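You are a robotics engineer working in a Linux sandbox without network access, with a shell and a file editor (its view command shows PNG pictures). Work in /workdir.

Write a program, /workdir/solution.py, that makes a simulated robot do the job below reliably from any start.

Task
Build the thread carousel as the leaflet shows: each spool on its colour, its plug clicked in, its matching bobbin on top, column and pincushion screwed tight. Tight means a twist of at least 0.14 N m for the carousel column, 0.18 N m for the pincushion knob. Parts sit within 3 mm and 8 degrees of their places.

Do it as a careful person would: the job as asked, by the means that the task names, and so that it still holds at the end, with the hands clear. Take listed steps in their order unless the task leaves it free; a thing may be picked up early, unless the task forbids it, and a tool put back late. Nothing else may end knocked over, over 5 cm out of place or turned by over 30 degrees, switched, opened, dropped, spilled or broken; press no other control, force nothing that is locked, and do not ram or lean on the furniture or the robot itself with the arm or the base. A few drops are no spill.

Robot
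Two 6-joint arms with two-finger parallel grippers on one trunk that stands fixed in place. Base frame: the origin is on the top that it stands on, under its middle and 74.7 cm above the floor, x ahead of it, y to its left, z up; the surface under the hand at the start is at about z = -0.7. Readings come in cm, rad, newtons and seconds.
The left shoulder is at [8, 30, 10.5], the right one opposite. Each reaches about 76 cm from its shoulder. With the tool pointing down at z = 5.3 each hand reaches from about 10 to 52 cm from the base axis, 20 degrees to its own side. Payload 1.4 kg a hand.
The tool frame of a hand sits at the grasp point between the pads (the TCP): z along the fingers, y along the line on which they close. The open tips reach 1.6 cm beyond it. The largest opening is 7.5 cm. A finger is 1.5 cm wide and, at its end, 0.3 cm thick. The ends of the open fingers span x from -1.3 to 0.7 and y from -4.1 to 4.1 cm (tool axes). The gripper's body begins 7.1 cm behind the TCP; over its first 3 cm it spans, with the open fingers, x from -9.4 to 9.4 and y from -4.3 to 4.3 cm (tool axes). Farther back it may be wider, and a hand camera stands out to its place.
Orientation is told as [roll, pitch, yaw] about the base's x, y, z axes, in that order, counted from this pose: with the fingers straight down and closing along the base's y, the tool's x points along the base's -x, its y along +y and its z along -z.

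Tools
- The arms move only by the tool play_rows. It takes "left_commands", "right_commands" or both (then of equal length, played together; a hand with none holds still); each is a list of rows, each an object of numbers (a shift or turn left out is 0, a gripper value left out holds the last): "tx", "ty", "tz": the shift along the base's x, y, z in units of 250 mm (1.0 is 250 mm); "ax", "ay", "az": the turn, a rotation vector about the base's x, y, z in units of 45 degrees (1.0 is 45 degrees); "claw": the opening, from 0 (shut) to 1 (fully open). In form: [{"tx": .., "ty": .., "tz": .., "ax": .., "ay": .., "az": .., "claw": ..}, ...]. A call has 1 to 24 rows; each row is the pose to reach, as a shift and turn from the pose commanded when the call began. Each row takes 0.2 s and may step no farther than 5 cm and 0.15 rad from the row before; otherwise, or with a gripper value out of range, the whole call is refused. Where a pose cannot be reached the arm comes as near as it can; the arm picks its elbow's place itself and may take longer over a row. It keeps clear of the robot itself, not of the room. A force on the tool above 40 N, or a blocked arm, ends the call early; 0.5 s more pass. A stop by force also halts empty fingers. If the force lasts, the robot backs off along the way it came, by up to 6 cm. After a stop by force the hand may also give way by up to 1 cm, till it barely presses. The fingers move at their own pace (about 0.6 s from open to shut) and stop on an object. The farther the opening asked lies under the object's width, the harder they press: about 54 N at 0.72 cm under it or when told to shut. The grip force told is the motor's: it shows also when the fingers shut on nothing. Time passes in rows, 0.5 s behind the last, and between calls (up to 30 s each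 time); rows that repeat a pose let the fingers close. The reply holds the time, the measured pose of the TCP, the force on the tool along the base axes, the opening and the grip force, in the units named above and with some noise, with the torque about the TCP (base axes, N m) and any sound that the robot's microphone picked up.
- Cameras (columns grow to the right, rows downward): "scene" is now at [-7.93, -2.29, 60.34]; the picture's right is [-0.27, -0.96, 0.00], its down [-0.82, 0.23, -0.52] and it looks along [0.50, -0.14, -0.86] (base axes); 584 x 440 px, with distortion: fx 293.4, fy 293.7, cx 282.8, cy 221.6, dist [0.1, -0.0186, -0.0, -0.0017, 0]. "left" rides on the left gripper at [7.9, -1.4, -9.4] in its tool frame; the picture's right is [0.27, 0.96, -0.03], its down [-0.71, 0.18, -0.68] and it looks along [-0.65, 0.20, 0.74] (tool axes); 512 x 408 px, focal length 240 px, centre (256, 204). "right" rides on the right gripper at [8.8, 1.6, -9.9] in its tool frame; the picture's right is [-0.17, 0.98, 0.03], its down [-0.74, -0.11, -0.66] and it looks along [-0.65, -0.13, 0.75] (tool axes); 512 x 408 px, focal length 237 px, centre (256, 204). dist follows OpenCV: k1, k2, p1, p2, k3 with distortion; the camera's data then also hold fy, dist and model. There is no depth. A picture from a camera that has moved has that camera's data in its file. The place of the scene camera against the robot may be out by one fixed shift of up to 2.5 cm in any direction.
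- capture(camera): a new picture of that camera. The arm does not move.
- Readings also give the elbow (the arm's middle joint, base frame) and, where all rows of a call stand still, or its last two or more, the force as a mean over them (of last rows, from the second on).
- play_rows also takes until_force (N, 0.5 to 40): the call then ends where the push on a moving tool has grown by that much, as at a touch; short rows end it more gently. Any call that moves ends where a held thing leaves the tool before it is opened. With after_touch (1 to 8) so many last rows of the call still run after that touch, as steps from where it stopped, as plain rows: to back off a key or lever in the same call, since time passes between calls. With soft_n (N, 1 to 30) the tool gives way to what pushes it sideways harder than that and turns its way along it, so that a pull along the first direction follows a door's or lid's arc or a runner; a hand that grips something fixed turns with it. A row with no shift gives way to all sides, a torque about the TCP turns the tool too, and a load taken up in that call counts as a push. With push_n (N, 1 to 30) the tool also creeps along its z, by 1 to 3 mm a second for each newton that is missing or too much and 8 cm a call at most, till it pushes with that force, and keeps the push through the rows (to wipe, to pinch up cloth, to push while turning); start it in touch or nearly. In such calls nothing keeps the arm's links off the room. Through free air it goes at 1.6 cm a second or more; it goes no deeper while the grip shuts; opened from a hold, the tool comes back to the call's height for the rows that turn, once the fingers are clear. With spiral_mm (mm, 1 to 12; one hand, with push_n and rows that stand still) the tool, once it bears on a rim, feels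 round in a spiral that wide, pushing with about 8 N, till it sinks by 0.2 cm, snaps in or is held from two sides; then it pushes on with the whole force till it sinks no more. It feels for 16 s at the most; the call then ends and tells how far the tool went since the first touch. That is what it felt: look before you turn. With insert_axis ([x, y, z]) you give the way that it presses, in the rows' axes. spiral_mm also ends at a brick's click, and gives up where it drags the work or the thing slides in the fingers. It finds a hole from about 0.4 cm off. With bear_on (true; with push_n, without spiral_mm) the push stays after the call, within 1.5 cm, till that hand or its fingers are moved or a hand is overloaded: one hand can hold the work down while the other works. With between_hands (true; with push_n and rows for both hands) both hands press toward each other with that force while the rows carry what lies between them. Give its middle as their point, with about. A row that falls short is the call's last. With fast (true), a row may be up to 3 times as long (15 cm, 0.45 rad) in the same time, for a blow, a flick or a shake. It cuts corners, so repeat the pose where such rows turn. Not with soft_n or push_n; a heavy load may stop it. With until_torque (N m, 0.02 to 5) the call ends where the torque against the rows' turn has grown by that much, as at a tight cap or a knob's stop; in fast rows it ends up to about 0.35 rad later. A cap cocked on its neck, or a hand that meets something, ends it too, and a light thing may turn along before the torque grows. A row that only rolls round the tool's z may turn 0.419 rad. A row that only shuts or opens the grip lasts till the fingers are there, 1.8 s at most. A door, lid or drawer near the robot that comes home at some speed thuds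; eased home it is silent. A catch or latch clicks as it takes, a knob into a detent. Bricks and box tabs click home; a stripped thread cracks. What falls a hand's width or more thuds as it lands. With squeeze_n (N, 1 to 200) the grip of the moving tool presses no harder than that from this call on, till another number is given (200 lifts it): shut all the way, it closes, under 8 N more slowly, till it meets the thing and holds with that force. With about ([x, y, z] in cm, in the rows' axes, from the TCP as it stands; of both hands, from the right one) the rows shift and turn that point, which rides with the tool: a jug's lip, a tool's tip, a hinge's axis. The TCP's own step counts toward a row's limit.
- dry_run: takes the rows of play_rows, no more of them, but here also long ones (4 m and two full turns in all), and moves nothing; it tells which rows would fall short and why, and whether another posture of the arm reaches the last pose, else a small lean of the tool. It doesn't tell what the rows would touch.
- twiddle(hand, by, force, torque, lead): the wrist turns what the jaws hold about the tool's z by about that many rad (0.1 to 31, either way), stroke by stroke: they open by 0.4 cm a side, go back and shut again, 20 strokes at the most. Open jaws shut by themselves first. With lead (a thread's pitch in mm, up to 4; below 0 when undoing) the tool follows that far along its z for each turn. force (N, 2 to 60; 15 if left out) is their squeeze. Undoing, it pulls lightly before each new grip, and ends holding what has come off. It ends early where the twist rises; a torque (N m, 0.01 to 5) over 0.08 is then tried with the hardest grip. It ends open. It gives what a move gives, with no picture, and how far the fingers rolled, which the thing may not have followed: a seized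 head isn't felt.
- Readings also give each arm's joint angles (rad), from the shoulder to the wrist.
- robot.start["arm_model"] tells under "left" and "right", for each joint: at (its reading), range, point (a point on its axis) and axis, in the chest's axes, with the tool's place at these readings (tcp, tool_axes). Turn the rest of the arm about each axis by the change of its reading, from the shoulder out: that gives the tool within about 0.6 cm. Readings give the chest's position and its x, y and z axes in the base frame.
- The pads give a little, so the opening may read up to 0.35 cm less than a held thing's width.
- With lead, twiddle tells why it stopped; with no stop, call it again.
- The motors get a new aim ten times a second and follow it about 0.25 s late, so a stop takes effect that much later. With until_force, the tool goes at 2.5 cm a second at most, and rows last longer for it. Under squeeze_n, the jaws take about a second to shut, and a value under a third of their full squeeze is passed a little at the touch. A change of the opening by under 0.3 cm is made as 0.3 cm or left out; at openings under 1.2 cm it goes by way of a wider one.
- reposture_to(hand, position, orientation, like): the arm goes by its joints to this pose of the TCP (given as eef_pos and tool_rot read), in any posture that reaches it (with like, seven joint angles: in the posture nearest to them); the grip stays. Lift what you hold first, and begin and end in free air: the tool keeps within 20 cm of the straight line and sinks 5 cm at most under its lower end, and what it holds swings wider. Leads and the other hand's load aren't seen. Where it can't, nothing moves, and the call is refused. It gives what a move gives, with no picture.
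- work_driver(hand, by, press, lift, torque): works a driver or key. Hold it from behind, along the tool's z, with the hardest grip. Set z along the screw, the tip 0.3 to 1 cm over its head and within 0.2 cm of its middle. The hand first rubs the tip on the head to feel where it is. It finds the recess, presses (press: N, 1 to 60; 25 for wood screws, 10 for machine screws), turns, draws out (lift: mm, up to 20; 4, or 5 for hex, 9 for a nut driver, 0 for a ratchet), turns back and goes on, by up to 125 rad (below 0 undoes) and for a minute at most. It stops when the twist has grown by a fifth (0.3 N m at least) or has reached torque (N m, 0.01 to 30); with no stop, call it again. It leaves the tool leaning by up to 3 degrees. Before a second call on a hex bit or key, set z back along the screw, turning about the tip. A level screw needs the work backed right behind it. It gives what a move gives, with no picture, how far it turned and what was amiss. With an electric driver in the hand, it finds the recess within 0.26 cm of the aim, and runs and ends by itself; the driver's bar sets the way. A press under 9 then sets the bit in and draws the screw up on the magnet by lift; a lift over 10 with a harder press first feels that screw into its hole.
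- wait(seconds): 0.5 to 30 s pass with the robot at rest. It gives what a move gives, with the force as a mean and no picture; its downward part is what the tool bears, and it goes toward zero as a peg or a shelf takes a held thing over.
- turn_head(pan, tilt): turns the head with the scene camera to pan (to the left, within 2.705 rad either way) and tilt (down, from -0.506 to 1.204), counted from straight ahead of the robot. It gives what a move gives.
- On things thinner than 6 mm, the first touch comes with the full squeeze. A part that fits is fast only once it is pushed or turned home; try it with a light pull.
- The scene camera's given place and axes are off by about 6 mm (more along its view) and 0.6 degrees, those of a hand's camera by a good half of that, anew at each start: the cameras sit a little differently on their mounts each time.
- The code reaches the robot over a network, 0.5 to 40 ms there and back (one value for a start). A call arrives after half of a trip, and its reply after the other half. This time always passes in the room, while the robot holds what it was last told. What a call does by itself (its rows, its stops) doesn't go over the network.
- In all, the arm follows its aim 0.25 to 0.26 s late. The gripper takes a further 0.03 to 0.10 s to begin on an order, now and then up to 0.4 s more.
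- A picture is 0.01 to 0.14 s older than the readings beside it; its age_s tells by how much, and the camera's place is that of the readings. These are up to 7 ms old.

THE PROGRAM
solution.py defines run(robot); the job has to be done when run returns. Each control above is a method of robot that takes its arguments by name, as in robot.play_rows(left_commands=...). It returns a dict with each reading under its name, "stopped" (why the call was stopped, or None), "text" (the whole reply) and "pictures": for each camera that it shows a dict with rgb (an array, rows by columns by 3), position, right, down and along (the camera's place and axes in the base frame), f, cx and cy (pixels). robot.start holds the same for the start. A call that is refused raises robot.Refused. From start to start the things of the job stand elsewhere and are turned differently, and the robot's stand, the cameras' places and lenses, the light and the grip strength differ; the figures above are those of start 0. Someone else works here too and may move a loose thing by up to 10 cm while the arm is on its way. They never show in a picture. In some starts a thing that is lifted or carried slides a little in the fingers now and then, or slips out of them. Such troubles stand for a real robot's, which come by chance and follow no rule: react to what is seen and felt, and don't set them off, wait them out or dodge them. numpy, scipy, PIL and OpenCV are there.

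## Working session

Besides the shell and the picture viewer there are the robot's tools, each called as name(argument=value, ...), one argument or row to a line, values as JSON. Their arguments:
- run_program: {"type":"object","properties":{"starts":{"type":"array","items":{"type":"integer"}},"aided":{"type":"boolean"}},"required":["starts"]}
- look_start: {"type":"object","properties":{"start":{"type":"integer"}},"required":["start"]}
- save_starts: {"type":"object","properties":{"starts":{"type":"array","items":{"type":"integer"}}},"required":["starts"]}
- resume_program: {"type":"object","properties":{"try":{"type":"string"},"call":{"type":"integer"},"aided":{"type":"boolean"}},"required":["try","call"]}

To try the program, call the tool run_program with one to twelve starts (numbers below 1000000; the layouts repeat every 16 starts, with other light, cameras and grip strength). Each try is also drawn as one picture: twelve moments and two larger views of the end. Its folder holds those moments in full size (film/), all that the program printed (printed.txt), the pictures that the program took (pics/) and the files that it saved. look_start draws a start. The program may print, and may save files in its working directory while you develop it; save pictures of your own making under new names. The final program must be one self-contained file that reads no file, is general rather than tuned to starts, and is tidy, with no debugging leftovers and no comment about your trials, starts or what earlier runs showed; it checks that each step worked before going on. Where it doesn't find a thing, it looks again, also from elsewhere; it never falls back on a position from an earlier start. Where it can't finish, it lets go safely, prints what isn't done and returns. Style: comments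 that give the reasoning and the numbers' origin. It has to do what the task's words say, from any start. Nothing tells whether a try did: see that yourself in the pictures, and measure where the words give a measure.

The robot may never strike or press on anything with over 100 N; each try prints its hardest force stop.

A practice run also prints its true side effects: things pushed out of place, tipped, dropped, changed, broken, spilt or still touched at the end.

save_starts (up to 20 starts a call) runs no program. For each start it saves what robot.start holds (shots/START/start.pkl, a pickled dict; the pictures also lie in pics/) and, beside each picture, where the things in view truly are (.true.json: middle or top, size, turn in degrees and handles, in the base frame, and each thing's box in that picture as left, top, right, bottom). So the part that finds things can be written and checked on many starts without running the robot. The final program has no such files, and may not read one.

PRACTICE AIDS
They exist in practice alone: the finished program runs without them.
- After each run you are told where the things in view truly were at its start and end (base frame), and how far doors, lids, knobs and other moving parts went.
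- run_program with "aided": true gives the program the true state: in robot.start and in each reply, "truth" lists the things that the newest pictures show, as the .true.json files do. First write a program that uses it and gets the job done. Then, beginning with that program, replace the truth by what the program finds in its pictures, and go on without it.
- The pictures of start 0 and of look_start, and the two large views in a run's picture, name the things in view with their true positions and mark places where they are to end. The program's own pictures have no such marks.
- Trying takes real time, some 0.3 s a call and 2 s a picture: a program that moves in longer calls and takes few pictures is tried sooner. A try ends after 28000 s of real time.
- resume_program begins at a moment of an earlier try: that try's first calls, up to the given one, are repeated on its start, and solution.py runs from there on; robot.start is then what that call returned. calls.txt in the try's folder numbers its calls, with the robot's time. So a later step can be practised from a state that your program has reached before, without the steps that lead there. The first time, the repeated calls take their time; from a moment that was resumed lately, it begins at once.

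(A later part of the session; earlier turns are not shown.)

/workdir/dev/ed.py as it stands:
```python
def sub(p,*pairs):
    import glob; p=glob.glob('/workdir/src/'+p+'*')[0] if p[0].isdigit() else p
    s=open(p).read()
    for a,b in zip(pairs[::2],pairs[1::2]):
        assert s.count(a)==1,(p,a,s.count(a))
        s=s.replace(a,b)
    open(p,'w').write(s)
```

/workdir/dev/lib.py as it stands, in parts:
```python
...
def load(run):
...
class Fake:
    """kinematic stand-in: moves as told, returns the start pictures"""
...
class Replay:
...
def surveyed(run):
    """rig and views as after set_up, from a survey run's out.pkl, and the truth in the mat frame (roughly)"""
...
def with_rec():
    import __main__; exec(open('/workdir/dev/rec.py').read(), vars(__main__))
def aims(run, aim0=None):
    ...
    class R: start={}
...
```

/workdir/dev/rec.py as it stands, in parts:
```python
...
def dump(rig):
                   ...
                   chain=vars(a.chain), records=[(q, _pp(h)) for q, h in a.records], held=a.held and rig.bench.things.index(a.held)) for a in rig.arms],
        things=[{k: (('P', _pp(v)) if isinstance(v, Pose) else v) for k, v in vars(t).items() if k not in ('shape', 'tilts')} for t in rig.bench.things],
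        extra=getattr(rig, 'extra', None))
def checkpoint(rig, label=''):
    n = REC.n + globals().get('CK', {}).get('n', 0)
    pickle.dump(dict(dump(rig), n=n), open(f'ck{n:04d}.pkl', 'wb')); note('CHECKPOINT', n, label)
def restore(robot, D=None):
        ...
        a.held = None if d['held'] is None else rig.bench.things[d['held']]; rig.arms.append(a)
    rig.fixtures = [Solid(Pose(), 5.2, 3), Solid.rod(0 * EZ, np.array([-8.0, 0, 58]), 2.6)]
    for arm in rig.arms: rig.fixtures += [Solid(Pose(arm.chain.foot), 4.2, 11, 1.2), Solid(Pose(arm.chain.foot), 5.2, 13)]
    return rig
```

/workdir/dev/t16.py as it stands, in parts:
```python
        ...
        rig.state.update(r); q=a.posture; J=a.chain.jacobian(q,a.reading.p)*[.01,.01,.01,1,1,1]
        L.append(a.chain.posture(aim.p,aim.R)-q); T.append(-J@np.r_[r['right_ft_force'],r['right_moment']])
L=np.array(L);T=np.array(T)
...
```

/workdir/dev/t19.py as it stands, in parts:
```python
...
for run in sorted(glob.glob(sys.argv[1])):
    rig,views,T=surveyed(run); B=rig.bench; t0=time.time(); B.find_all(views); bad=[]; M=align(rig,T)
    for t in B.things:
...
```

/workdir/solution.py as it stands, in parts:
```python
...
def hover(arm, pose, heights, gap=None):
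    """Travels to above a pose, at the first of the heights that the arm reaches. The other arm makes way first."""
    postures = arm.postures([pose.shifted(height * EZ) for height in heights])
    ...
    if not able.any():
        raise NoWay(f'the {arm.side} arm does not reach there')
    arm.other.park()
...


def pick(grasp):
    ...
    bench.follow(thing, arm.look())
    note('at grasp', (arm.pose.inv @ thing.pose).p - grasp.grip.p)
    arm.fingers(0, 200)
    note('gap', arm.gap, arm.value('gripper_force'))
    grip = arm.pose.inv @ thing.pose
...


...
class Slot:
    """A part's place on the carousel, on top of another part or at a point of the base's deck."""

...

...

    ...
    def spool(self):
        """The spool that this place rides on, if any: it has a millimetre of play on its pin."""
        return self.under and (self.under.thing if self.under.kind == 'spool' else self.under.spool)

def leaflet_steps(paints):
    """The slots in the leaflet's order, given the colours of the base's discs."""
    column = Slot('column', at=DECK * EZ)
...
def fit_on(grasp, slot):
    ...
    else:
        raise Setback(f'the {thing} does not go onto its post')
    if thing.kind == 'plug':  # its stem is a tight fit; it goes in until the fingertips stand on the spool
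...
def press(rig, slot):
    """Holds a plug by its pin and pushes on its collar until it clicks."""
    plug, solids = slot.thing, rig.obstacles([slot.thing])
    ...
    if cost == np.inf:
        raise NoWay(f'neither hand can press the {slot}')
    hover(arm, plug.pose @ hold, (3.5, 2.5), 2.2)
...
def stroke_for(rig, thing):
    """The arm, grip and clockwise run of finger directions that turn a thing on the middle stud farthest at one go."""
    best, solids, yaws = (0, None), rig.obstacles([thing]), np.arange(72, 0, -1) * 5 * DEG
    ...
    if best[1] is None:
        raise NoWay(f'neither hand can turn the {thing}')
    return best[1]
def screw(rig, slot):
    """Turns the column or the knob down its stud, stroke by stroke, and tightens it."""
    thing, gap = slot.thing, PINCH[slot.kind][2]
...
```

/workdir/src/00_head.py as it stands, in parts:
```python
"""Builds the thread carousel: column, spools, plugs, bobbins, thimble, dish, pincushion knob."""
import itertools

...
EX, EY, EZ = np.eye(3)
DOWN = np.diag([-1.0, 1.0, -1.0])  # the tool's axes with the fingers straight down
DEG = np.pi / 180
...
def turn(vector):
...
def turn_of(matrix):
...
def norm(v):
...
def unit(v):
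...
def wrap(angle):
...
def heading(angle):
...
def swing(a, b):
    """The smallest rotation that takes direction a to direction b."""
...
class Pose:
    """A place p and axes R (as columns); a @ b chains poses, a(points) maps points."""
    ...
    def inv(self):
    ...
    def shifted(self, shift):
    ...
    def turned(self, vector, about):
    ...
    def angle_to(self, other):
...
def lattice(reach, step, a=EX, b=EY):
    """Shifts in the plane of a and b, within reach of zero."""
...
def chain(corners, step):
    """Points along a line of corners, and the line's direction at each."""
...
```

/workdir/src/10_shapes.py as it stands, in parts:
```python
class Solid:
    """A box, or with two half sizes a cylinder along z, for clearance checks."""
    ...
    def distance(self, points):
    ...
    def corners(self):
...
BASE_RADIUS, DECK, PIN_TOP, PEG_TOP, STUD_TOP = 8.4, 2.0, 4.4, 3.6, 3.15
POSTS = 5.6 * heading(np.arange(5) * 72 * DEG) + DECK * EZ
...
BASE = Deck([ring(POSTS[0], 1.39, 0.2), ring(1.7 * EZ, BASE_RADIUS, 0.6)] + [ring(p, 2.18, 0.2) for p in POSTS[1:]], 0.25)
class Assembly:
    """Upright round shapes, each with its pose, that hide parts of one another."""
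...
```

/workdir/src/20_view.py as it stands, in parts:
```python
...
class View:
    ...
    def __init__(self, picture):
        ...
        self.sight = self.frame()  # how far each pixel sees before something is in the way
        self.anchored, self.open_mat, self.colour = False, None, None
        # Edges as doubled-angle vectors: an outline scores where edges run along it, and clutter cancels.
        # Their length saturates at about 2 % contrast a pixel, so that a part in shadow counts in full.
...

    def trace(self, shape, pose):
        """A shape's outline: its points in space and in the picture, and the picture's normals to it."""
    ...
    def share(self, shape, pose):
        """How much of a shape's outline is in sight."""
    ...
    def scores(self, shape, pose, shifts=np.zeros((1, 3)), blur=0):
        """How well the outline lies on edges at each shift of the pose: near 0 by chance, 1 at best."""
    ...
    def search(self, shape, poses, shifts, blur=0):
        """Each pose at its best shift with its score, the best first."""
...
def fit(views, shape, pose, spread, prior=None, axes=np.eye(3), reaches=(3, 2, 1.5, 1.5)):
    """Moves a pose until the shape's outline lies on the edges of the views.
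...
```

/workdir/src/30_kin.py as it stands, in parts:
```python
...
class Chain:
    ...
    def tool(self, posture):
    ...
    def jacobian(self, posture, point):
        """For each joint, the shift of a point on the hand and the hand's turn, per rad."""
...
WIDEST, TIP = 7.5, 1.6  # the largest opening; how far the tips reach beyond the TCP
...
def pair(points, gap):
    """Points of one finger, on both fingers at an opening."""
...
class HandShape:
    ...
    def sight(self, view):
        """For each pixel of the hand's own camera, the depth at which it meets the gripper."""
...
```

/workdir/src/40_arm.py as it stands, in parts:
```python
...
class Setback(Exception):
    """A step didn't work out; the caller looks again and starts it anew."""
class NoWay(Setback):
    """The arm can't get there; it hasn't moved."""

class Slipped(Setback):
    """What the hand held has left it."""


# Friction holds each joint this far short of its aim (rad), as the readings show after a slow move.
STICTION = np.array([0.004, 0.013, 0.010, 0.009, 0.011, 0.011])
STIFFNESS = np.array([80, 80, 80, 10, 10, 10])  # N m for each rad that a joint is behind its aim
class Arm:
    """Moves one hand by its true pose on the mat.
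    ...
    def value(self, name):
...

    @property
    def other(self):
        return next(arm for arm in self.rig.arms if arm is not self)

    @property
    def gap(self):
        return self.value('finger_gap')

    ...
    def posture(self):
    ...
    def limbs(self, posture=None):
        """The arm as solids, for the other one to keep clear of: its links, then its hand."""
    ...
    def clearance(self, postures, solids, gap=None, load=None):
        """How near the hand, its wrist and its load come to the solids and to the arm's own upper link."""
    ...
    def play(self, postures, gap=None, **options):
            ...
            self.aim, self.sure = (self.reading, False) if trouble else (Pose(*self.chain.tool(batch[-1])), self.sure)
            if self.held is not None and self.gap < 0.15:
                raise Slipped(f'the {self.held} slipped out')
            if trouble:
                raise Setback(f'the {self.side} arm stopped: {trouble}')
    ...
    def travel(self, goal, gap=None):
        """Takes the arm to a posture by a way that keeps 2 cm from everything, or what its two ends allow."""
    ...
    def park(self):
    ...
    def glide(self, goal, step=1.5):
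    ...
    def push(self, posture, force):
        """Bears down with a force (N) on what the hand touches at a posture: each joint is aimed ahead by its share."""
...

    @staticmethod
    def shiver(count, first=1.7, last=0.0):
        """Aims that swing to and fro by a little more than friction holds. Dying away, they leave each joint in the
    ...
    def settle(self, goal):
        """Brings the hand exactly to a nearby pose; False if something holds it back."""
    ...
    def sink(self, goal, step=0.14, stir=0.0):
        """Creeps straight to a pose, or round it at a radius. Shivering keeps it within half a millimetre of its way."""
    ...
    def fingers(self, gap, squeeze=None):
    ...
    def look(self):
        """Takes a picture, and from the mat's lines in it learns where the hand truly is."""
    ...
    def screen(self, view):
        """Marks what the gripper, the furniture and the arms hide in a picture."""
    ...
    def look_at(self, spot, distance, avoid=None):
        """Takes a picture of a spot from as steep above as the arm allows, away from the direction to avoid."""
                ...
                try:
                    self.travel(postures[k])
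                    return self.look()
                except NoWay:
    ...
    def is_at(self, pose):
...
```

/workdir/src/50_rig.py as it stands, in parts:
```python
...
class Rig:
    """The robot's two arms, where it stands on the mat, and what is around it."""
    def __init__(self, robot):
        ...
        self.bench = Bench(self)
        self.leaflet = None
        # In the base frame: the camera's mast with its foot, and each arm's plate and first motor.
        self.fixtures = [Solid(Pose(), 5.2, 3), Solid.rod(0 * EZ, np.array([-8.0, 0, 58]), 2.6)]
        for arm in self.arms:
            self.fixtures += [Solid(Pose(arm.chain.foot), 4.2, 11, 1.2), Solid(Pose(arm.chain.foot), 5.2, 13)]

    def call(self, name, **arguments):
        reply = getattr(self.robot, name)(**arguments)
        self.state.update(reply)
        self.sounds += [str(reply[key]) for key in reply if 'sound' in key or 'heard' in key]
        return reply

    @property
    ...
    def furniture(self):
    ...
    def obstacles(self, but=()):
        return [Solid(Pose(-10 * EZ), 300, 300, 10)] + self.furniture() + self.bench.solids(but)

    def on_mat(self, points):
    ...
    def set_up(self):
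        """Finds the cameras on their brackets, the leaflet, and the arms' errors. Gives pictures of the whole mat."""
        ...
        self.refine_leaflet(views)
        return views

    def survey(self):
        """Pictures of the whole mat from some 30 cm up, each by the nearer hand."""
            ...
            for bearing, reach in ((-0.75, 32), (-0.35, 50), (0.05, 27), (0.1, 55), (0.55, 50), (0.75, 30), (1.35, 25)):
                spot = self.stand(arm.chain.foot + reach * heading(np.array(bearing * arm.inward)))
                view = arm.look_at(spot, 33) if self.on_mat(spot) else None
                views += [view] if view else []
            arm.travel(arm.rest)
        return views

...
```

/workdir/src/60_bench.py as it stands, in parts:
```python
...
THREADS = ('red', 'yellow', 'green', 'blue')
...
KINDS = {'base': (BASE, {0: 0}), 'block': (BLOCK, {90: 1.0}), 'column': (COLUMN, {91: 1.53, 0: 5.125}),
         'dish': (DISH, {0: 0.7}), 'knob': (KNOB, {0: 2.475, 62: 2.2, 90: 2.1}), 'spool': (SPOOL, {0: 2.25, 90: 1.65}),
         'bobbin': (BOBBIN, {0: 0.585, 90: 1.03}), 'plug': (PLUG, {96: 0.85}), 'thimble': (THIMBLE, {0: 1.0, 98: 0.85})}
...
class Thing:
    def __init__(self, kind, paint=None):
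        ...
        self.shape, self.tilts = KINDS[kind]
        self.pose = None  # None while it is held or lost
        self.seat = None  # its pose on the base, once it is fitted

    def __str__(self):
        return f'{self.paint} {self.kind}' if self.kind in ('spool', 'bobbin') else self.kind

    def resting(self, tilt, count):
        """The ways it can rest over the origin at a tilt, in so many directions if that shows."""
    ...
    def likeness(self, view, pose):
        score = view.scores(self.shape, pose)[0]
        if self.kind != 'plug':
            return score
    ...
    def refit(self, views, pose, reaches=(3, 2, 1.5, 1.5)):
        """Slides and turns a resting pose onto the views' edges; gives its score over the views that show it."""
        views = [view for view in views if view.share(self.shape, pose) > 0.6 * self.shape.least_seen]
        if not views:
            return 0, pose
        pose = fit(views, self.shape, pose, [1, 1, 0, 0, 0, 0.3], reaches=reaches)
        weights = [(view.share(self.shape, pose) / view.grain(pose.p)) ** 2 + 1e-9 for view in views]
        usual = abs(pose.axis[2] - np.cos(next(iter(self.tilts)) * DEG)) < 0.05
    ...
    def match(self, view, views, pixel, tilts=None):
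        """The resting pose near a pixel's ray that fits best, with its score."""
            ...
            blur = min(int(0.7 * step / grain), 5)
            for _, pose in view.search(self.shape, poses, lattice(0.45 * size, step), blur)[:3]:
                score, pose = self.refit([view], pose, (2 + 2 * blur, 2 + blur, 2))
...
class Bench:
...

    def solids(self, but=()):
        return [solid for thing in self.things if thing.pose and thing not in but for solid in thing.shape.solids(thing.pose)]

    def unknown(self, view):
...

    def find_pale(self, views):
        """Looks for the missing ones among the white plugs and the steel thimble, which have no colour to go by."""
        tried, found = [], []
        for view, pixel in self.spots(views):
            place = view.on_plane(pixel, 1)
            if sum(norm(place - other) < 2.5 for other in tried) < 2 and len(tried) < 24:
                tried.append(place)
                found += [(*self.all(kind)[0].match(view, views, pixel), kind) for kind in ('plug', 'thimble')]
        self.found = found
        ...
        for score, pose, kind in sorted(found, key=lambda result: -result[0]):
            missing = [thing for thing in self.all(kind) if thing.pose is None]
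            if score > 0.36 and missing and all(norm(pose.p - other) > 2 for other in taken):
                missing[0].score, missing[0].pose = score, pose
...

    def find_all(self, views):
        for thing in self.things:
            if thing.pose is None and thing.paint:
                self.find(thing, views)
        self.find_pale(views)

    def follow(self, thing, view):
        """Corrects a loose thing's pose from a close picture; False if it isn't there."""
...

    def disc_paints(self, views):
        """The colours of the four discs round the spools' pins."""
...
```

run_program(
  starts=[145,148,149,150,151,153,156,158,159],
  aided=true,
)

```text
start 145: the program ran to its end; ended at 58 s after 61 calls; force stops 0; side effects: none; picture: runs/023_start145/film.png
truly, at the start (base frame, cm): carousel base middle [20.8, 0.5, 1.7], turned 94.0 degrees; red silk spool middle [25.8, -24.0, 1.7], turned 80.0 degrees; red silk bobbin middle [46.5, 24.8, 0.1], turned 88.0 degrees; yellow silk spool middle [46.4, 0.3, 1.7], turned 123.0 degrees; yellow silk bobbin middle [31.4, 19.0, 0.1], turned 93.0 degrees; green silk spool middle [36.5, 17.2, 1.7], turned 38.0 degrees; green silk bobbin middle [45.4, 30.6, 0.1], turned 168.0 degrees; blue silk spool middle [26.6, 24.4, 1.7], turned -141.0 degrees; blue silk bobbin middle [35.0, 24.8, 0.1], turned -129.0 degrees; quilting thimble middle [37.2, -7.1, 0.6], turned 171.0 degrees; brass dish middle [14.1, -16.3, 0.2], turned 80.0 degrees; bobbin plug middle [33.0, -40.4, 0.3], turned -43.0 degrees; bobbin plug middle [48.1, -15.6, 0.3], turned -164.0 degrees; bobbin plug middle [45.2, -10.8, 0.3], turned -121.0 degrees; bobbin plug middle [46.7, -36.4, 0.3], turned -59.0 degrees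; carousel column middle [43.8, -27.5, 1.0], turned -146.0 degrees
truly, at the end (base frame, cm): carousel base middle [20.8, 0.5, 1.7], turned 94.0 degrees; red silk spool middle [25.8, -24.0, 1.7], turned 80.0 degrees; red silk bobbin middle [46.5, 24.8, 0.1], turned 88.0 degrees; yellow silk spool middle [46.4, 0.3, 1.7], turned 123.0 degrees; yellow silk bobbin middle [31.4, 19.0, 0.1], turned 93.0 degrees; green silk spool middle [36.5, 17.2, 1.7], turned 38.0 degrees; green silk bobbin middle [45.4, 30.6, 0.1], turned 168.0 degrees; blue silk spool middle [26.6, 24.4, 1.7], turned -141.0 degrees; blue silk bobbin middle [35.0, 24.8, 0.1], turned -129.0 degrees; quilting thimble middle [37.2, -7.1, 0.6], turned 171.0 degrees; brass dish middle [14.1, -16.3, 0.2], turned 80.0 degrees; bobbin plug middle [33.0, -40.4, 0.3], turned -43.0 degrees; bobbin plug middle [48.1, -15.6, 0.3], turned -164.0 degrees; bobbin plug middle [45.2, -10.8, 0.3], turned -121.0 degrees; bobbin plug middle [46.7, -36.4, 0.3], turned -59.0 degrees; carousel column middle [43.8, -27.5, 1.0], turned -146.0 degrees
AAAAAAAAAAAAAA [57.9   2.4   0.47] [(0.67, 1.6), (0.78, 1.5)]
real 40 in calls 32 cpu 6 calls 61

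start 148: the program ran to its end; ended at 55 s after 56 calls; force stops 0; side effects: none; picture: runs/023_start148/film.png
truly, at the start (base frame, cm): carousel base middle [31.1, -4.9, 2.0], turned -109.0 degrees; red silk spool middle [14.9, 9.1, 2.0], turned -36.0 degrees; red silk bobbin middle [38.0, 33.3, 0.3], turned 157.0 degrees; yellow silk spool middle [29.7, 33.6, 2.0], turned 16.0 degrees; yellow silk bobbin middle [27.1, -16.6, 0.3], turned -14.0 degrees; green silk spool middle [15.4, -27.9, 2.0], turned -28.0 degrees; green silk bobbin middle [27.2, 8.3, 0.3], turned -10.0 degrees; blue silk spool middle [34.4, 13.5, 2.0], turned 153.0 degrees; blue silk bobbin middle [54.2, 25.2, 0.3], turned -83.0 degrees; quilting thimble middle [44.4, -35.2, 0.8], turned -168.0 degrees; brass dish middle [18.7, -15.6, 0.5], turned 18.0 degrees; bobbin plug middle [47.3, -28.6, 0.6], turned 24.0 degrees; bobbin plug middle [39.2, -19.6, 0.6], turned -158.0 degrees; bobbin plug middle [23.0, -28.8, 0.6], turned -52.0 degrees; bobbin plug middle [19.1, 2.2, 0.6], turned 172.0 degrees; carousel column middle [44.9, -6.4, 1.3], turned 131.0 degrees
truly, at the end (base frame, cm): carousel base middle [31.1, -4.9, 2.0], turned -109.0 degrees; red silk spool middle [14.9, 9.1, 2.0], turned -36.0 degrees; red silk bobbin middle [38.0, 33.3, 0.3], turned 157.0 degrees; yellow silk spool middle [29.7, 33.6, 2.0], turned 16.0 degrees; yellow silk bobbin middle [27.1, -16.6, 0.3], turned -14.0 degrees; green silk spool middle [15.4, -27.9, 2.0], turned -28.0 degrees; green silk bobbin middle [27.2, 8.3, 0.3], turned -10.0 degrees; blue silk spool middle [34.4, 13.5, 2.0], turned 153.0 degrees; blue silk bobbin middle [54.2, 25.2, 0.3], turned -83.0 degrees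; quilting thimble middle [44.4, -35.2, 0.8], turned -168.0 degrees; brass dish middle [18.7, -15.6, 0.5], turned 18.0 degrees; bobbin plug middle [47.3, -28.6, 0.6], turned 24.0 degrees; bobbin plug middle [39.2, -19.6, 0.6], turned -158.0 degrees; bobbin plug middle [23.0, -28.8, 0.6], turned -52.0 degrees; bobbin plug middle [19.1, 2.2, 0.6], turned 172.0 degrees; carousel column middle [44.9, -6.4, 1.3], turned 131.0 degrees
AAAAAAAAAAAAAA [52.27  0.04  0.47] [(0.78, 2.6), (0.75, 1.2)]
real 38 in calls 30 cpu 6 calls 56

start 149: the program ran to its end; ended at 56 s after 59 calls; force stops 0; side effects: none; picture: runs/023_start149/film.png
truly, at the start (base frame, cm): carousel base middle [35.2, -3.8, 1.3], turned -83.0 degrees; red silk spool middle [25.4, -46.3, 1.4], turned -177.0 degrees; red silk bobbin middle [22.0, 0.1, -0.3], turned 127.0 degrees; yellow silk spool middle [49.9, -15.0, 1.4], turned 157.0 degrees; yellow silk bobbin middle [48.0, 3.0, -0.3], turned 167.0 degrees; green silk spool middle [19.3, 22.3, 1.4], turned 89.0 degrees; green silk bobbin middle [17.1, 25.9, -0.3], turned 81.0 degrees; blue silk spool middle [36.8, 18.4, 1.4], turned -7.0 degrees; blue silk bobbin middle [32.0, 7.7, -0.3], turned 37.0 degrees; quilting thimble middle [40.2, -34.0, 0.2], turned 128.0 degrees; brass dish middle [58.4, -36.2, -0.2], turned -117.0 degrees; bobbin plug middle [31.9, -18.4, -0.1], turned 46.0 degrees; bobbin plug middle [40.4, -27.8, -0.1], turned -128.0 degrees; bobbin plug middle [46.4, -22.0, -0.1], turned -11.0 degrees; bobbin plug middle [15.5, -24.6, -0.1], turned 82.0 degrees; carousel column middle [11.7, -3.6, 0.6], turned 169.0 degrees
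truly, at the end (base frame, cm): carousel base middle [35.2, -3.8, 1.3], turned -83.0 degrees; red silk spool middle [25.4, -46.3, 1.4], turned -177.0 degrees; red silk bobbin middle [22.0, 0.1, -0.3], turned 127.0 degrees; yellow silk spool middle [49.9, -15.0, 1.4], turned 157.0 degrees; yellow silk bobbin middle [48.0, 3.0, -0.3], turned 167.0 degrees; green silk spool middle [19.3, 22.3, 1.4], turned 89.0 degrees; green silk bobbin middle [17.1, 25.9, -0.3], turned 81.0 degrees; blue silk spool middle [36.8, 18.4, 1.4], turned -7.0 degrees; blue silk bobbin middle [32.0, 7.7, -0.3], turned 37.0 degrees; quilting thimble middle [40.2, -34.0, 0.2], turned 128.0 degrees; brass dish middle [58.4, -36.2, -0.2], turned -117.0 degrees; bobbin plug middle [31.9, -18.4, -0.1], turned 46.0 degrees; bobbin plug middle [40.4, -27.8, -0.1], turned -128.0 degrees; bobbin plug middle [46.4, -22.0, -0.1], turned -11.0 degrees; bobbin plug middle [15.5, -24.6, -0.1], turned 82.0 degrees; carousel column middle [11.7, -3.6, 0.6], turned 169.0 degrees
AAAAAAAAAAAAAA [53.01  2.72  0.47] [(0.68, 1.3), (0.77, 1.3)]
real 39 in calls 31 cpu 6 calls 59

start 150: the program ran to its end; ended at 56 s after 54 calls; force stops 0; side effects: none; picture: runs/023_start150/film.png
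truly, at the start (base frame, cm): carousel base middle [36.7, 15.2, 2.1], turned -107.0 degrees; red silk bobbin middle [26.1, 28.8, 0.5], turned 95.0 degrees; yellow silk spool middle [48.3, 8.1, 2.1], turned 29.0 degrees; yellow silk bobbin middle [45.7, 37.7, 0.5], turned 52.0 degrees; green silk bobbin middle [16.0, 20.4, 0.5], turned -160.0 degrees; blue silk spool middle [47.4, -2.8, 2.1], turned -119.0 degrees; blue silk bobbin middle [48.4, 27.2, 0.5], turned 103.0 degrees; quilting thimble middle [30.3, -3.2, 1.0], turned -21.0 degrees; brass dish middle [38.4, -32.3, 0.6], turned -21.0 degrees; bobbin plug middle [45.8, -14.4, 0.7], turned 129.0 degrees; bobbin plug middle [42.4, -21.5, 0.7], turned -122.0 degrees; bobbin plug middle [34.6, 1.5, 0.7], turned 176.0 degrees; bobbin plug middle [24.0, 1.5, 0.7], turned -154.0 degrees; carousel column middle [15.7, -4.9, 1.4], turned -54.0 degrees; pincushion knob middle [32.8, 44.8, 2.3], turned -146.0 degrees; plug block middle [36.7, -11.6, 0.9], turned -97.0 degrees
truly, at the end (base frame, cm): carousel base middle [36.7, 15.2, 2.1], turned -107.0 degrees; red silk spool middle [24.5, 46.1, 2.1], turned -128.0 degrees; red silk bobbin middle [26.1, 28.8, 0.5], turned 95.0 degrees; yellow silk spool middle [48.3, 8.1, 2.1], turned 29.0 degrees; green silk spool middle [19.5, 38.2, 2.1], turned -78.0 degrees; green silk bobbin middle [16.0, 20.4, 0.5], turned -160.0 degrees; blue silk spool middle [47.4, -2.8, 2.1], turned -119.0 degrees; blue silk bobbin middle [48.4, 27.2, 0.5], turned 103.0 degrees; quilting thimble middle [30.3, -3.2, 1.0], turned -21.0 degrees; brass dish middle [38.4, -32.3, 0.6], turned -21.0 degrees; bobbin plug middle [45.8, -14.4, 0.7], turned 129.0 degrees; bobbin plug middle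 [42.4, -21.5, 0.7], turned -122.0 degrees; bobbin plug middle [34.6, 1.5, 0.7], turned 176.0 degrees; bobbin plug middle [24.0, 1.5, 0.7], turned -154.0 degrees; carousel column middle [15.7, -4.9, 1.4], turned -54.0 degrees; plug block middle [36.7, -11.6, 0.9], turned -97.0 degrees
AAAAAAAAAAAA [52.27 10.03  0.48] [(0.77, 1.5), (0.72, 1.8)]
real 36 in calls 30 cpu 5 calls 54

start 151: the program ran to its end; ended at 55 s after 56 calls; force stops 0; side effects: none; picture: runs/023_start151/film.png
truly, at the start (base frame, cm): carousel base middle [37.1, -0.4, 2.2], turned -87.0 degrees; red silk spool middle [27.8, 17.3, 2.2], turned -39.0 degrees; red silk bobbin middle [31.4, 25.9, 0.6], turned 20.0 degrees; yellow silk spool middle [40.5, 31.6, 2.2], turned -40.0 degrees; yellow silk bobbin middle [34.3, 36.8, 0.6], turned -119.0 degrees; green silk spool middle [43.8, 18.3, 2.2], turned -88.0 degrees; green silk bobbin middle [19.6, 15.2, 0.6], turned 157.0 degrees; blue silk spool middle [14.4, -23.9, 2.2], turned 101.0 degrees; blue silk bobbin middle [43.0, 12.1, 0.6], turned 13.0 degrees; quilting thimble middle [37.7, 22.3, 1.0], turned -139.0 degrees; brass dish middle [28.2, -12.6, 0.7], turned -119.0 degrees; bobbin plug middle [26.4, -23.3, 0.8], turned -104.0 degrees; bobbin plug middle [18.6, -12.1, 0.8], turned 56.0 degrees; bobbin plug middle [43.3, -19.4, 0.8], turned 166.0 degrees; bobbin plug middle [50.7, -25.9, 0.8], turned -168.0 degrees; carousel column middle [28.0, -33.8, 1.5], turned 101.0 degrees
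truly, at the end (base frame, cm): carousel base middle [37.1, -0.4, 2.2], turned -87.0 degrees; red silk spool middle [27.8, 17.3, 2.2], turned -39.0 degrees; red silk bobbin middle [31.4, 25.9, 0.6], turned 20.0 degrees; yellow silk spool middle [40.5, 31.6, 2.2], turned -40.0 degrees; green silk spool middle [43.8, 18.3, 2.2], turned -88.0 degrees; green silk bobbin middle [19.6, 15.2, 0.6], turned 157.0 degrees; blue silk spool middle [14.4, -23.9, 2.2], turned 101.0 degrees; blue silk bobbin middle [43.0, 12.1, 0.6], turned 13.0 degrees; quilting thimble middle [37.7, 22.3, 1.0], turned -139.0 degrees; brass dish middle [28.2, -12.6, 0.7], turned -119.0 degrees; bobbin plug middle [26.4, -23.3, 0.8], turned -104.0 degrees; bobbin plug middle [18.6, -12.1, 0.8], turned 56.0 degrees; bobbin plug middle [43.3, -19.4, 0.8], turned 166.0 degrees; bobbin plug middle [50.7, -25.9, 0.8], turned -168.0 degrees; carousel column middle [28.0, -33.8, 1.5], turned 101.0 degrees; pincushion knob middle [49.1, 26.5, 2.4], turned -72.0 degrees
AAAAAAAAAAAAAA [52.87  1.61  0.47] [(0.74, 2.2), (0.76, 5.4)]
real 36 in calls 30 cpu 6 calls 56

start 153: the program ran to its end; ended at 53 s after 50 calls; force stops 0; side effects: none; picture: runs/023_start153/film.png
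truly, at the start (base frame, cm): carousel base middle [41.8, 6.7, 1.5], turned -172.0 degrees; red silk spool middle [18.3, 25.0, 1.6], turned -35.0 degrees; red silk bobbin middle [41.8, 26.1, -0.1], turned 135.0 degrees; yellow silk spool middle [23.2, 0.7, 1.6], turned 162.0 degrees; yellow silk bobbin middle [35.6, 51.7, -0.1], turned 137.0 degrees; green silk spool middle [38.5, 22.7, 1.6], turned -90.0 degrees; green silk bobbin middle [27.3, 31.3, -0.1], turned 157.0 degrees; blue silk spool middle [54.5, 26.9, 1.6], turned 93.0 degrees; blue silk bobbin middle [37.0, 43.8, -0.1], turned 108.0 degrees; quilting thimble middle [31.2, -6.7, 0.4], turned -135.0 degrees; brass dish middle [49.6, -27.0, 0.0], turned -127.0 degrees; bobbin plug middle [22.5, 15.7, 0.2], turned -174.0 degrees; bobbin plug middle [52.1, 11.7, 0.2], turned 112.0 degrees; bobbin plug middle [19.2, 6.1, 0.2], turned 71.0 degrees; bobbin plug middle [26.6, -26.0, 0.2], turned -71.0 degrees; carousel column middle [18.2, -20.3, 0.9], turned 145.0 degrees
truly, at the end (base frame, cm): carousel base middle [41.8, 6.7, 1.5], turned -172.0 degrees; red silk spool middle [18.3, 25.0, 1.6], turned -35.0 degrees; red silk bobbin middle [41.8, 26.1, -0.1], turned 135.0 degrees; yellow silk spool middle [23.2, 0.7, 1.6], turned 162.0 degrees; yellow silk bobbin middle [35.6, 51.7, -0.1], turned 137.0 degrees; green silk spool middle [38.5, 22.7, 1.6], turned -90.0 degrees; green silk bobbin middle [27.3, 31.3, -0.1], turned 157.0 degrees; blue silk spool middle [54.5, 26.9, 1.6], turned 93.0 degrees; quilting thimble middle [31.2, -6.7, 0.4], turned -135.0 degrees; brass dish middle [49.6, -27.0, 0.0], turned -127.0 degrees; bobbin plug middle [22.5, 15.7, 0.2], turned -174.0 degrees; bobbin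 plug middle [52.1, 11.7, 0.2], turned 112.0 degrees; bobbin plug middle [19.2, 6.1, 0.2], turned 71.0 degrees; bobbin plug middle [26.6, -26.0, 0.2], turned -71.0 degrees; carousel column middle [18.2, -20.3, 0.9], turned 145.0 degrees; pincushion knob middle [46.1, 30.2, 1.8], turned -159.0 degrees
AAAAAAAAAAAA [58.64 14.39  0.49] [(0.73, 1.1), (0.71, 1.5)]
real 33 in calls 28 cpu 5 calls 50

start 156: the program ran to its end; ended at 59 s after 59 calls; force stops 0; side effects: none; picture: runs/023_start156/film.png
truly, at the start (base frame, cm): carousel base middle [34.0, -1.1, 1.7], turned -91.0 degrees; red silk spool middle [37.2, 19.1, 1.7], turned 21.0 degrees; red silk bobbin middle [48.7, -8.7, 0.1], turned -8.0 degrees; yellow silk spool middle [23.7, 40.4, 1.7], turned 1.0 degrees; yellow silk bobbin middle [45.2, 18.5, 0.1], turned 103.0 degrees; green silk spool middle [41.5, 38.3, 1.7], turned -155.0 degrees; green silk bobbin middle [27.4, 29.2, 0.1], turned 51.0 degrees; blue silk spool middle [58.4, -35.1, 1.7], turned -91.0 degrees; blue silk bobbin middle [33.4, 14.1, 0.1], turned 80.0 degrees; quilting thimble middle [15.5, -15.5, 0.5], turned -91.0 degrees; brass dish middle [14.5, -0.1, 0.2], turned -103.0 degrees; bobbin plug middle [44.8, -29.4, 0.3], turned -164.0 degrees; bobbin plug middle [49.8, -18.2, 0.3], turned 45.0 degrees; bobbin plug middle [30.3, -16.0, 0.3], turned -53.0 degrees; bobbin plug middle [23.8, -21.8, 0.3], turned -119.0 degrees; carousel column middle [26.5, -31.6, 1.0], turned -162.0 degrees
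truly, at the end (base frame, cm): carousel base middle [34.0, -1.1, 1.7], turned -91.0 degrees; red silk spool middle [37.2, 19.1, 1.7], turned 21.0 degrees; red silk bobbin middle [48.7, -8.7, 0.1], turned -8.0 degrees; yellow silk spool middle [23.7, 40.4, 1.7], turned 1.0 degrees; yellow silk bobbin middle [45.2, 18.5, 0.1], turned 103.0 degrees; green silk bobbin middle [27.4, 29.2, 0.1], turned 51.0 degrees; blue silk spool middle [58.4, -35.1, 1.7], turned -91.0 degrees; blue silk bobbin middle [33.4, 14.1, 0.1], turned 80.0 degrees; quilting thimble middle [15.5, -15.5, 0.5], turned -91.0 degrees; brass dish middle [14.5, -0.1, 0.2], turned -103.0 degrees; bobbin plug middle [44.8, -29.4, 0.3], turned -164.0 degrees; bobbin plug middle [49.8, -18.2, 0.3], turned 45.0 degrees; bobbin plug middle [30.3, -16.0, 0.3], turned -53.0 degrees; bobbin plug middle [23.8, -21.8, 0.3], turned -119.0 degrees; carousel column middle [26.5, -31.6, 1.0], turned -162.0 degrees; pincushion knob middle [26.9, 19.4, 1.9], turned 27.0 degrees
AAAAAAAAAAAAAA [53.03 -6.88  0.46] [(0.78, 2.2), (0.6, 1.7)]
real 39 in calls 32 cpu 6 calls 59

start 158: the program ran to its end; ended at 55 s after 55 calls; force stops 0; side effects: none; picture: runs/023_start158/film.png
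truly, at the start (base frame, cm): carousel base middle [38.4, 1.5, 1.3], turned -115.0 degrees; red silk spool middle [25.7, 10.1, 1.4], turned -177.0 degrees; red silk bobbin middle [44.8, 28.3, -0.3], turned 132.0 degrees; yellow silk spool middle [41.2, 20.0, 1.4], turned 153.0 degrees; yellow silk bobbin middle [34.1, 13.2, -0.3], turned -3.0 degrees; green silk spool middle [57.4, 29.3, 1.4], turned 1.0 degrees; green silk bobbin middle [50.0, -4.0, -0.3], turned 94.0 degrees; blue silk spool middle [52.0, 8.6, 1.4], turned 12.0 degrees; blue silk bobbin middle [46.2, 11.9, -0.3], turned -83.0 degrees; quilting thimble middle [20.2, 5.2, 0.2], turned 18.0 degrees; brass dish middle [52.1, -32.8, -0.2], turned -26.0 degrees; bobbin plug middle [17.8, -20.1, 0.0], turned -73.0 degrees; bobbin plug middle [27.4, -16.9, 0.0], turned -61.0 degrees; bobbin plug middle [23.1, -30.4, 0.0], turned -126.0 degrees; bobbin plug middle [12.9, 2.6, 0.0], turned 100.0 degrees; carousel column middle [40.3, -31.2, 0.7], turned 109.0 degrees
truly, at the end (base frame, cm): carousel base middle [38.4, 1.5, 1.3], turned -115.0 degrees; red silk spool middle [25.7, 10.1, 1.4], turned -177.0 degrees; red silk bobbin middle [44.8, 28.3, -0.3], turned 132.0 degrees; yellow silk spool middle [41.2, 20.0, 1.4], turned 153.0 degrees; yellow silk bobbin middle [34.1, 13.2, -0.3], turned -3.0 degrees; green silk spool middle [57.4, 29.3, 1.4], turned 1.0 degrees; green silk bobbin middle [50.0, -4.0, -0.3], turned 94.0 degrees; blue silk spool middle [52.0, 8.6, 1.4], turned 12.0 degrees; blue silk bobbin middle [46.2, 11.9, -0.3], turned -83.0 degrees; quilting thimble middle [20.2, 5.2, 0.2], turned 18.0 degrees; brass dish middle [52.1, -32.8, -0.2], turned -26.0 degrees; bobbin plug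 middle [17.8, -20.1, 0.0], turned -73.0 degrees; bobbin plug middle [27.4, -16.9, 0.0], turned -61.0 degrees; bobbin plug middle [23.1, -30.4, 0.0], turned -126.0 degrees; bobbin plug middle [12.9, 2.6, 0.0], turned 100.0 degrees; carousel column middle [40.3, -31.2, 0.7], turned 109.0 degrees
AAAAAAAAAAAAAA [53.09  3.53  0.46] [(0.72, 1.7), (0.77, 1.1)]
real 36 in calls 29 cpu 6 calls 55

start 159: the program ran to its end; ended at 55 s after 56 calls; force stops 0; side effects: none; picture: runs/023_start159/film.png
truly, at the start (base frame, cm): carousel base middle [27.7, 15.6, 2.0], turned 153.0 degrees; red silk spool middle [8.9, -3.3, 2.0], turned 102.0 degrees; red silk bobbin middle [44.1, 9.4, 0.4], turned 173.0 degrees; yellow silk spool middle [42.3, 33.7, 2.0], turned -61.0 degrees; yellow silk bobbin middle [46.0, 24.0, 0.4], turned -139.0 degrees; green silk spool middle [41.0, 48.2, 2.0], turned -32.0 degrees; green silk bobbin middle [54.3, 13.4, 0.4], turned -169.0 degrees; blue silk spool middle [47.8, 16.2, 2.0], turned 81.0 degrees; blue silk bobbin middle [61.1, 34.6, 0.4], turned 110.0 degrees; quilting thimble middle [36.7, 3.1, 0.9], turned 143.0 degrees; brass dish middle [45.3, -14.1, 0.5], turned -146.0 degrees; bobbin plug middle [32.0, -3.0, 0.6], turned -15.0 degrees; bobbin plug middle [44.8, -34.7, 0.6], turned -159.0 degrees; bobbin plug middle [48.8, -29.9, 0.6], turned -115.0 degrees; bobbin plug middle [24.2, -4.3, 0.6], turned 116.0 degrees; carousel column middle [23.9, -28.5, 1.3], turned -27.0 degrees
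truly, at the end (base frame, cm): carousel base middle [27.7, 15.6, 2.0], turned 153.0 degrees; red silk spool middle [8.9, -3.3, 2.0], turned 102.0 degrees; red silk bobbin middle [44.1, 9.4, 0.4], turned 173.0 degrees; yellow silk bobbin middle [46.0, 24.0, 0.4], turned -139.0 degrees; green silk bobbin middle [54.3, 13.4, 0.4], turned -169.0 degrees; blue silk spool middle [47.8, 16.2, 2.0], turned 81.0 degrees; blue silk bobbin middle [61.1, 34.6, 0.4], turned 110.0 degrees; quilting thimble middle [36.7, 3.1, 0.9], turned 143.0 degrees; brass dish middle [45.3, -14.1, 0.5], turned -146.0 degrees; bobbin plug middle [32.0, -3.0, 0.6], turned -15.0 degrees; bobbin plug middle [44.8, -34.7, 0.6], turned -159.0 degrees; bobbin plug middle [48.8, -29.9, 0.6], turned -115.0 degrees; bobbin plug middle [24.2, -4.3, 0.6], turned 116.0 degrees; carousel column middle [23.9, -28.5, 1.3], turned -27.0 degrees; pincushion knob middle [34.3, 32.0, 2.2], turned -127.0 degrees; plug block middle [31.8, -18.5, 0.8], turned -78.0 degrees
AAAAAAAAAAAAAA [57.4  12.42  0.46] [(0.73, 1.8), (0.8, 2.1)]
real 37 in calls 30 cpu 6 calls 56
```

```bash
cd /workdir && python3 dev/t19.py 'runs/0[02][93]_start1??'
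```

```text
009_start128 10s [] min 0.72 pale [0.78 0.72 0.68 0.68 0.63] [0, 11, 6, 3, 21] junk [0.32 0.26]
009_start130 10s [] min 0.75 pale [0.79 0.77 0.77 0.75 0.63] [0, 4, 2, 9, 6] junk [0.25 0.24]
009_start131 11s [] min 0.76 pale [0.81 0.79 0.78 0.73 0.76] [0, 9, 2, 4, 17] junk [0.3  0.24]
009_start136 9s [] min 0.74 pale [0.78 0.77 0.73 0.66 0.74] [0, 2, 6, 7, 4] junk [0.44 0.39]
009_start139 10s [] min 0.73 pale [0.6  0.51 0.47 0.47 0.74] [0, 13, 3, 1, 10] junk [0.36 0.3 ]
009_start141 10s [] min 0.71 pale [0.7  0.7  0.68 0.6  0.71] [1, 0, 3, 6, 7] junk [0.3  0.27]
023_start145 11s [] min 0.74 pale [0.85 0.78 0.77 0.76 0.71] [9, 7, 1, 0, 5] junk [0.29 0.25]
023_start148 10s [] min 0.71 pale [0.81 0.71 0.7  0.65 0.74] [4, 2, 7, 9, 0] junk [0.25 0.24]
023_start149 11s [] min 0.76 pale [0.82 0.76 0.74 0.69 0.8 ] [10, 6, 3, 0, 5] junk [0.34 0.26]
023_start150 9s [] min 0.73 pale [0.81 0.8  0.73 0.67 0.81] [11, 0, 5, 8, 2] junk [0.35 0.31]
023_start151 11s [] min 0.76 pale [0.83 0.79 0.75 0.75 0.71] [2, 0, 7, 4, 10] junk [0.45 0.4 ]
023_start153 9s [] min 0.76 pale [0.71 0.7  0.67 0.62 0.81] [12, 0, 2, 4, 6] junk [0.29 0.25]
023_start156 10s [] min 0.76 pale [0.74 0.73 0.7  0.67 0.8 ] [10, 7, 4, 0, 2] junk [0.33 0.32]
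023_start158 10s [] min 0.8 pale [0.86 0.82 0.75 0.73 0.74] [0, 6, 8, 12, 2] junk [0.3  0.28]
023_start159 10s [] min 0.77 pale [0.83 0.8  0.75 0.74 0.73] [6, 10, 4, 2, 0] junk [0.29 0.29]
```

```bash
cd /workdir && python3 - <<'E'
exec(open('dev/ed.py').read())
sub('60',"""        self.pose = None  # None while it is held or lost
        self.seat = None  # its pose on the base, once it is fitted
""","""        self.drawn = self.shape  # what is matched to pictures: for the base, all that is fitted on it too
        self.pose, self.last = None, None  # where it rests; while it is held or lost, where it rested last
        self.seat = None  # its pose on the base, once it is fitted
        self.setbacks = 0
""","""    def resting(self, tilt, count):""","""    def leave(self):
        self.pose, self.last = None, self.pose or self.last

    def resting(self, tilt, count):""",
"score = view.scores(self.shape, pose)[0]\n        if self.kind","score = view.scores(self.drawn, pose)[0]\n        if self.kind",
"if view.share(self.shape, pose) > 0.6 * self.shape.least_seen]","if view.share(self.drawn, pose) > 0.6 * self.shape.least_seen]",
"fit(views, self.shape, pose, [1, 1, 0, 0, 0, 0.3]","fit(views, self.drawn, pose, [1, 1, 0, 0, 0, 0.3]",
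"[(view.share(self.shape, pose) / view.grain","[(view.share(self.drawn, pose) / view.grain",
"view.search(self.shape, poses, lattice(0.45","view.search(self.drawn, poses, lattice(0.45")
s=open('src/60_bench.py').read()
a=s.index('    def follow(self, thing, view):'); b=s.index('    def disc_paints(')
s=s[:a]+'''    def follow(self, thing, view, turns=(0,)):
        """Corrects a loose thing's pose from a close picture, trying it also turned by the given angles."""
        guesses = [thing.pose.turned(angle * EZ, thing.pose.p) for angle in turns]
        guesses += [pose for _, pose in view.search(thing.shape, guesses, lattice(0.7, 0.07))]
        score, pose = max((thing.refit([view], pose) for pose in guesses), key=lambda result: result[0])
        score = max(score, view.scores(thing.shape, pose)[0])  # in the hand's shadow, edges tell more than lightness
        note('follow', thing, score, pose.p - thing.pose.p, pose.angle_to(thing.pose) / DEG, view.anchored)
        if score < (0.36 if thing.paint else 0.26):  # the bare mat scores up to 0.2
            thing.leave()
            raise Setback(f'the {thing} is not where it was')
        thing.pose = pose

    def review(self, views, but=()):
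        """Looks anew for the loose things that the pictures should show in their places and don't."""
        for thing in self.things:
            if thing.pose and not thing.seat and thing not in (self.base, *but):
                near = [view for view in views if norm(thing.pose.p - view.pose.p) < 40 and view.anchored
                        and view.share(thing.shape, thing.pose) > 0.9]
                if near and max(view.scores(thing.shape, thing.pose, lattice(0.5, 0.1)).max() for view in near) < 0.2:
                    thing.leave()
                    self.find_all(views, [thing])
                    note('REVIEW', thing, thing.pose and thing.pose.p - thing.last.p)
                    thing.pose = thing.pose or thing.last  # else it is likely just hidden

    def seat(self, thing, seat):
        """Notes a thing's pose on the base, or with None that it isn't on it."""
        thing.seat, thing.pose = seat, seat and self.base.pose @ seat
        self.base.drawn = Assembly([(BASE, Pose())] + [(other.shape, other.seat) for other in self.fitted])

    def follow_carousel(self, view):
        """Corrects the carousel's pose, and the hand's against it, from a close picture."""
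        base = self.base
        guess = view.search(base.drawn, [base.pose], lattice(0.8, 0.08))[0][1]
        loose = [1, 1, 0.04, 0.003, 0.003, 0.1] if view.anchored else [1, 1, 0.3, 0.01, 0.01, 0.1]
        seen = fit([view.past_load()], base.drawn, guess, loose, reaches=(5, 3, 2, 1.5, 1.5))
        score = view.past_load().scores(base.drawn, seen)[0]
        note('carousel', score, seen.p - base.pose.p, turn_of(seen.R @ base.pose.R.T) / DEG, view.anchored)
        if score < 0.4:
            for thing in [base] + self.fitted:
                thing.leave()
            raise Setback('the carousel is not where it was')
        if view.anchored:
            base.pose = Pose(seen.p * [1, 1, 0], swing(seen.axis, EZ) @ seen.R)
        view.pose = base.pose @ seen.inv @ view.pose
        view.arm.is_at(view.pose @ view.arm.camera.inv)
        for thing in self.fitted:
            thing.pose = base.pose @ thing.seat

    def sighted(self, thing, view, play, rise):
        """Where a fitted thing is in a picture, within some play and rise of its seat: score and pose."""
        shape, view = Assembly(self.base.drawn.parts[1:], [(thing.shape, thing.seat)]), view.past_load()
        guess = view.search(shape, [self.base.pose], np.outer(np.arange(-rise, rise + 0.01, 0.05), EZ))[0][1]
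        pose = fit([view], shape, guess, [play, play, rise, 0, 0, 0])
        note('sighted', thing, view.scores(shape, pose)[0], pose.p - self.base.pose.p)
        return view.scores(shape, pose)[0], pose @ thing.seat

'''+s[b:]
open('src/60_bench.py','w').write(s)
sub('60',"""    def solids(self, but=()):
        return [solid for thing in self.things if thing.pose and thing not in but for solid in thing.shape.solids(thing.pose)]
""","""    @property
    def fitted(self):
        return [thing for thing in self.things if thing.seat]

    def solids(self, but=()):
        return [solid for thing in self.things if thing.pose and thing not in but for solid in thing.shape.solids(thing.pose)]
""","""    def find_all(self, views):
        for thing in self.things:
            if thing.pose is None and thing.paint:
                self.find(thing, views)
        self.find_pale(views)
""","""    def find_all(self, views, things):
        for thing in things:
            if thing.paint:
                self.find(thing, views)
        for thing in self.fitted:
            thing.pose = self.base.pose and self.base.pose @ thing.seat
        if not all(thing.paint for thing in things):
            self.find_pale([thing for thing in things if not thing.paint], views)
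""",'''    def find_pale(self, views):
        """Looks for the missing ones among the white plugs and the steel thimble, which have no colour to go by."""
        tried, found = [], []
''','''    def find_pale(self, things, views):
        """Looks for white plugs or the steel thimble, which have no colour to go by."""
        tried, found, kinds = [], [], {thing.kind: thing for thing in things}
''',"len(tried) < 24","len(tried) < 8 + len(views)",
"[(*self.all(kind)[0].match(view, views, pixel), kind) for kind in ('plug', 'thimble')]","[(*thing.match(view, views, pixel), kind) for kind, thing in kinds.items()]",
"[thing for thing in self.all(kind) if thing.pose is None]","[thing for thing in things if thing.kind == kind and thing.pose is None]","score > 0.36 and missing","score > 0.44 and missing")
sub('20','''    def trace(self, shape, pose):''','''    def past_load(self):
        """The same picture, less what the thing in the hand hides."""
        view, arm = copy.copy(self), self.arm
        view.sight = self.sight.copy()
        for solid in arm.held.shape.solids(self.pose @ arm.camera.inv @ arm.grip) if arm.held else ():
            view.screen(solid.corners())
        return view

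    def trace(self, shape, pose):''',"        self.anchored, self.open_mat, self.colour = False, None, None\n","        self.arm, self.posture, self.anchored = None, None, False  # anchored: its pose comes from the mat's lines\n        self.open_mat, self.colour = None, None\n")
sub('00',"import itertools","import copy\nimport itertools")
sub('50',"""        reply = getattr(self.robot, name)(**arguments)
""","""        try:
            reply = getattr(self.robot, name)(**arguments)
        except self.robot.Refused as refusal:
            raise Setback(f'the robot refused: {refusal}') from refusal
""","""        return [Solid(Pose(-10 * EZ), 300, 300, 10)] + self.furniture() + self.bench.solids(but)
""","""        solids, base = [Solid(Pose(-10 * EZ), 300, 300, 10)] + self.furniture() + self.bench.solids(but), self.bench.base
        if base.last and not base.pose:  # someone has moved it, by 10 cm at most
            solids += [Solid(s.pose, s.half[0] + 10, s.half[1]) for t in [base] + self.bench.fitted for s in t.shape.solids(t.last)]
        return solids
""","    def survey(self):","    def survey(self, aside=0.0):","np.array(bearing * arm.inward)","np.array(bearing * arm.inward + aside)",
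"""        for arm in self.arms:
            for bearing, reach""","""        for arm in self.arms:
            arm.other.park()
            for bearing, reach""","""            arm.travel(arm.rest)
        return views""","""        return views""")
sub('40','''class Slipped(Setback):
    """What the hand held has left it."""


''','',"""            if self.held is not None and self.gap < 0.15:
                raise Slipped(f'the {self.held} slipped out')
""","""            if self.held and self.gap < 0.15:
                thing, self.held = self.held, None
                thing.last = Pose((*self.pose.p[:2], thing.last.p[2]), thing.last.R)
                raise Setback(f'the {thing} slipped out of the fingers')
""","self.travel(postures[k])\n","self.travel(postures[k], None if self.held else WIDEST)\n")
E
cat > src/70_plan.py <<'E'


# ---------------------------------------------------------------- choosing grips

# Where the pads pinch each kind (cm over its foot), how far back from the fingertips, and the opening to come with.
PINCH = {'column': (6.6, 0.8, 4.8), 'spool': (3.3, 0.8, 5.0), 'plug': (1.9, 0.45, 3.2), 'bobbin': (0.65, 0.4, 3.6),
         'thimble': (1.15, 0.55, 3.4), 'dish': (0.85, 0.5, 7.4), 'knob': (2.5, 0.7, 5.9)}
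LEANS = [*range(-140, 141, 10), -65, -55]


def upright(pose):
    return abs(pose.axis[2]) > 0.9


def square(pose, across):
    """A round thing's pose, spun about its own axis until its y points as near a direction as it can."""
    x = unit(np.cross(across, pose.axis))
    return Pose(pose.p, np.array([x, np.cross(pose.axis, x), pose.axis]).T)


def grip_of(thing, lean, skew=0, height=None):
    """A thing's pose in tool axes when the fingers close across its axis and lean against that axis.

    At lean 0 the hand comes from the thing's top; below 0 its camera's side sinks toward the thing's foot.
    A skew turns the hand over a lying thing: at 90 degrees it takes it by its two ends.
    """
    usual, back, _ = PINCH[thing.kind]
    aside = 0.15 + np.clip(lean / 80, -0.35, 0.35) * (thing.shape.height < 1.5)  # flat things go in the tips' low corner
    axes = turn(skew * DEG * EX) @ turn(lean * DEG * EY) @ DOWN
    return (Pose(thing.shape.at(height or usual), axes) @ Pose((aside, 0, back - TIP))).inv


def opening(thing, grip):
    return PINCH[thing.kind][2] + round((thing.shape.height - 2 * thing.shape.radius) * grip.axis[1] ** 2, 1)


class Grasp:
    """One arm's way to hold a thing at some place; across is the direction of the thing's y there."""

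    def __init__(self, arm, thing, grip, across, cost):
        self.arm, self.thing, self.grip, self.across, self.cost = arm, thing, grip, across, cost

    def hand(self, pose):
        return square(pose, self.across) @ self.grip.inv


def hand_costs(arm, hands, gap, lift, spot, solids):
    """How awkward each pose of a hand is that works at a spot and comes straight down by lift; inf if it won't do."""
    low, high = arm.postures(hands), arm.postures([hand.shifted(lift * EZ) for hand in hands])
    margin, rise = np.minimum(arm.margin(low), arm.margin(high)), np.array([hand.axis[2] for hand in hands])
    able = np.nonzero((margin > 0.06) & (norm(low - high) < 1.5) & (rise < -0.2))[0]
    costs = np.full(len(hands), np.inf)
    if len(able):
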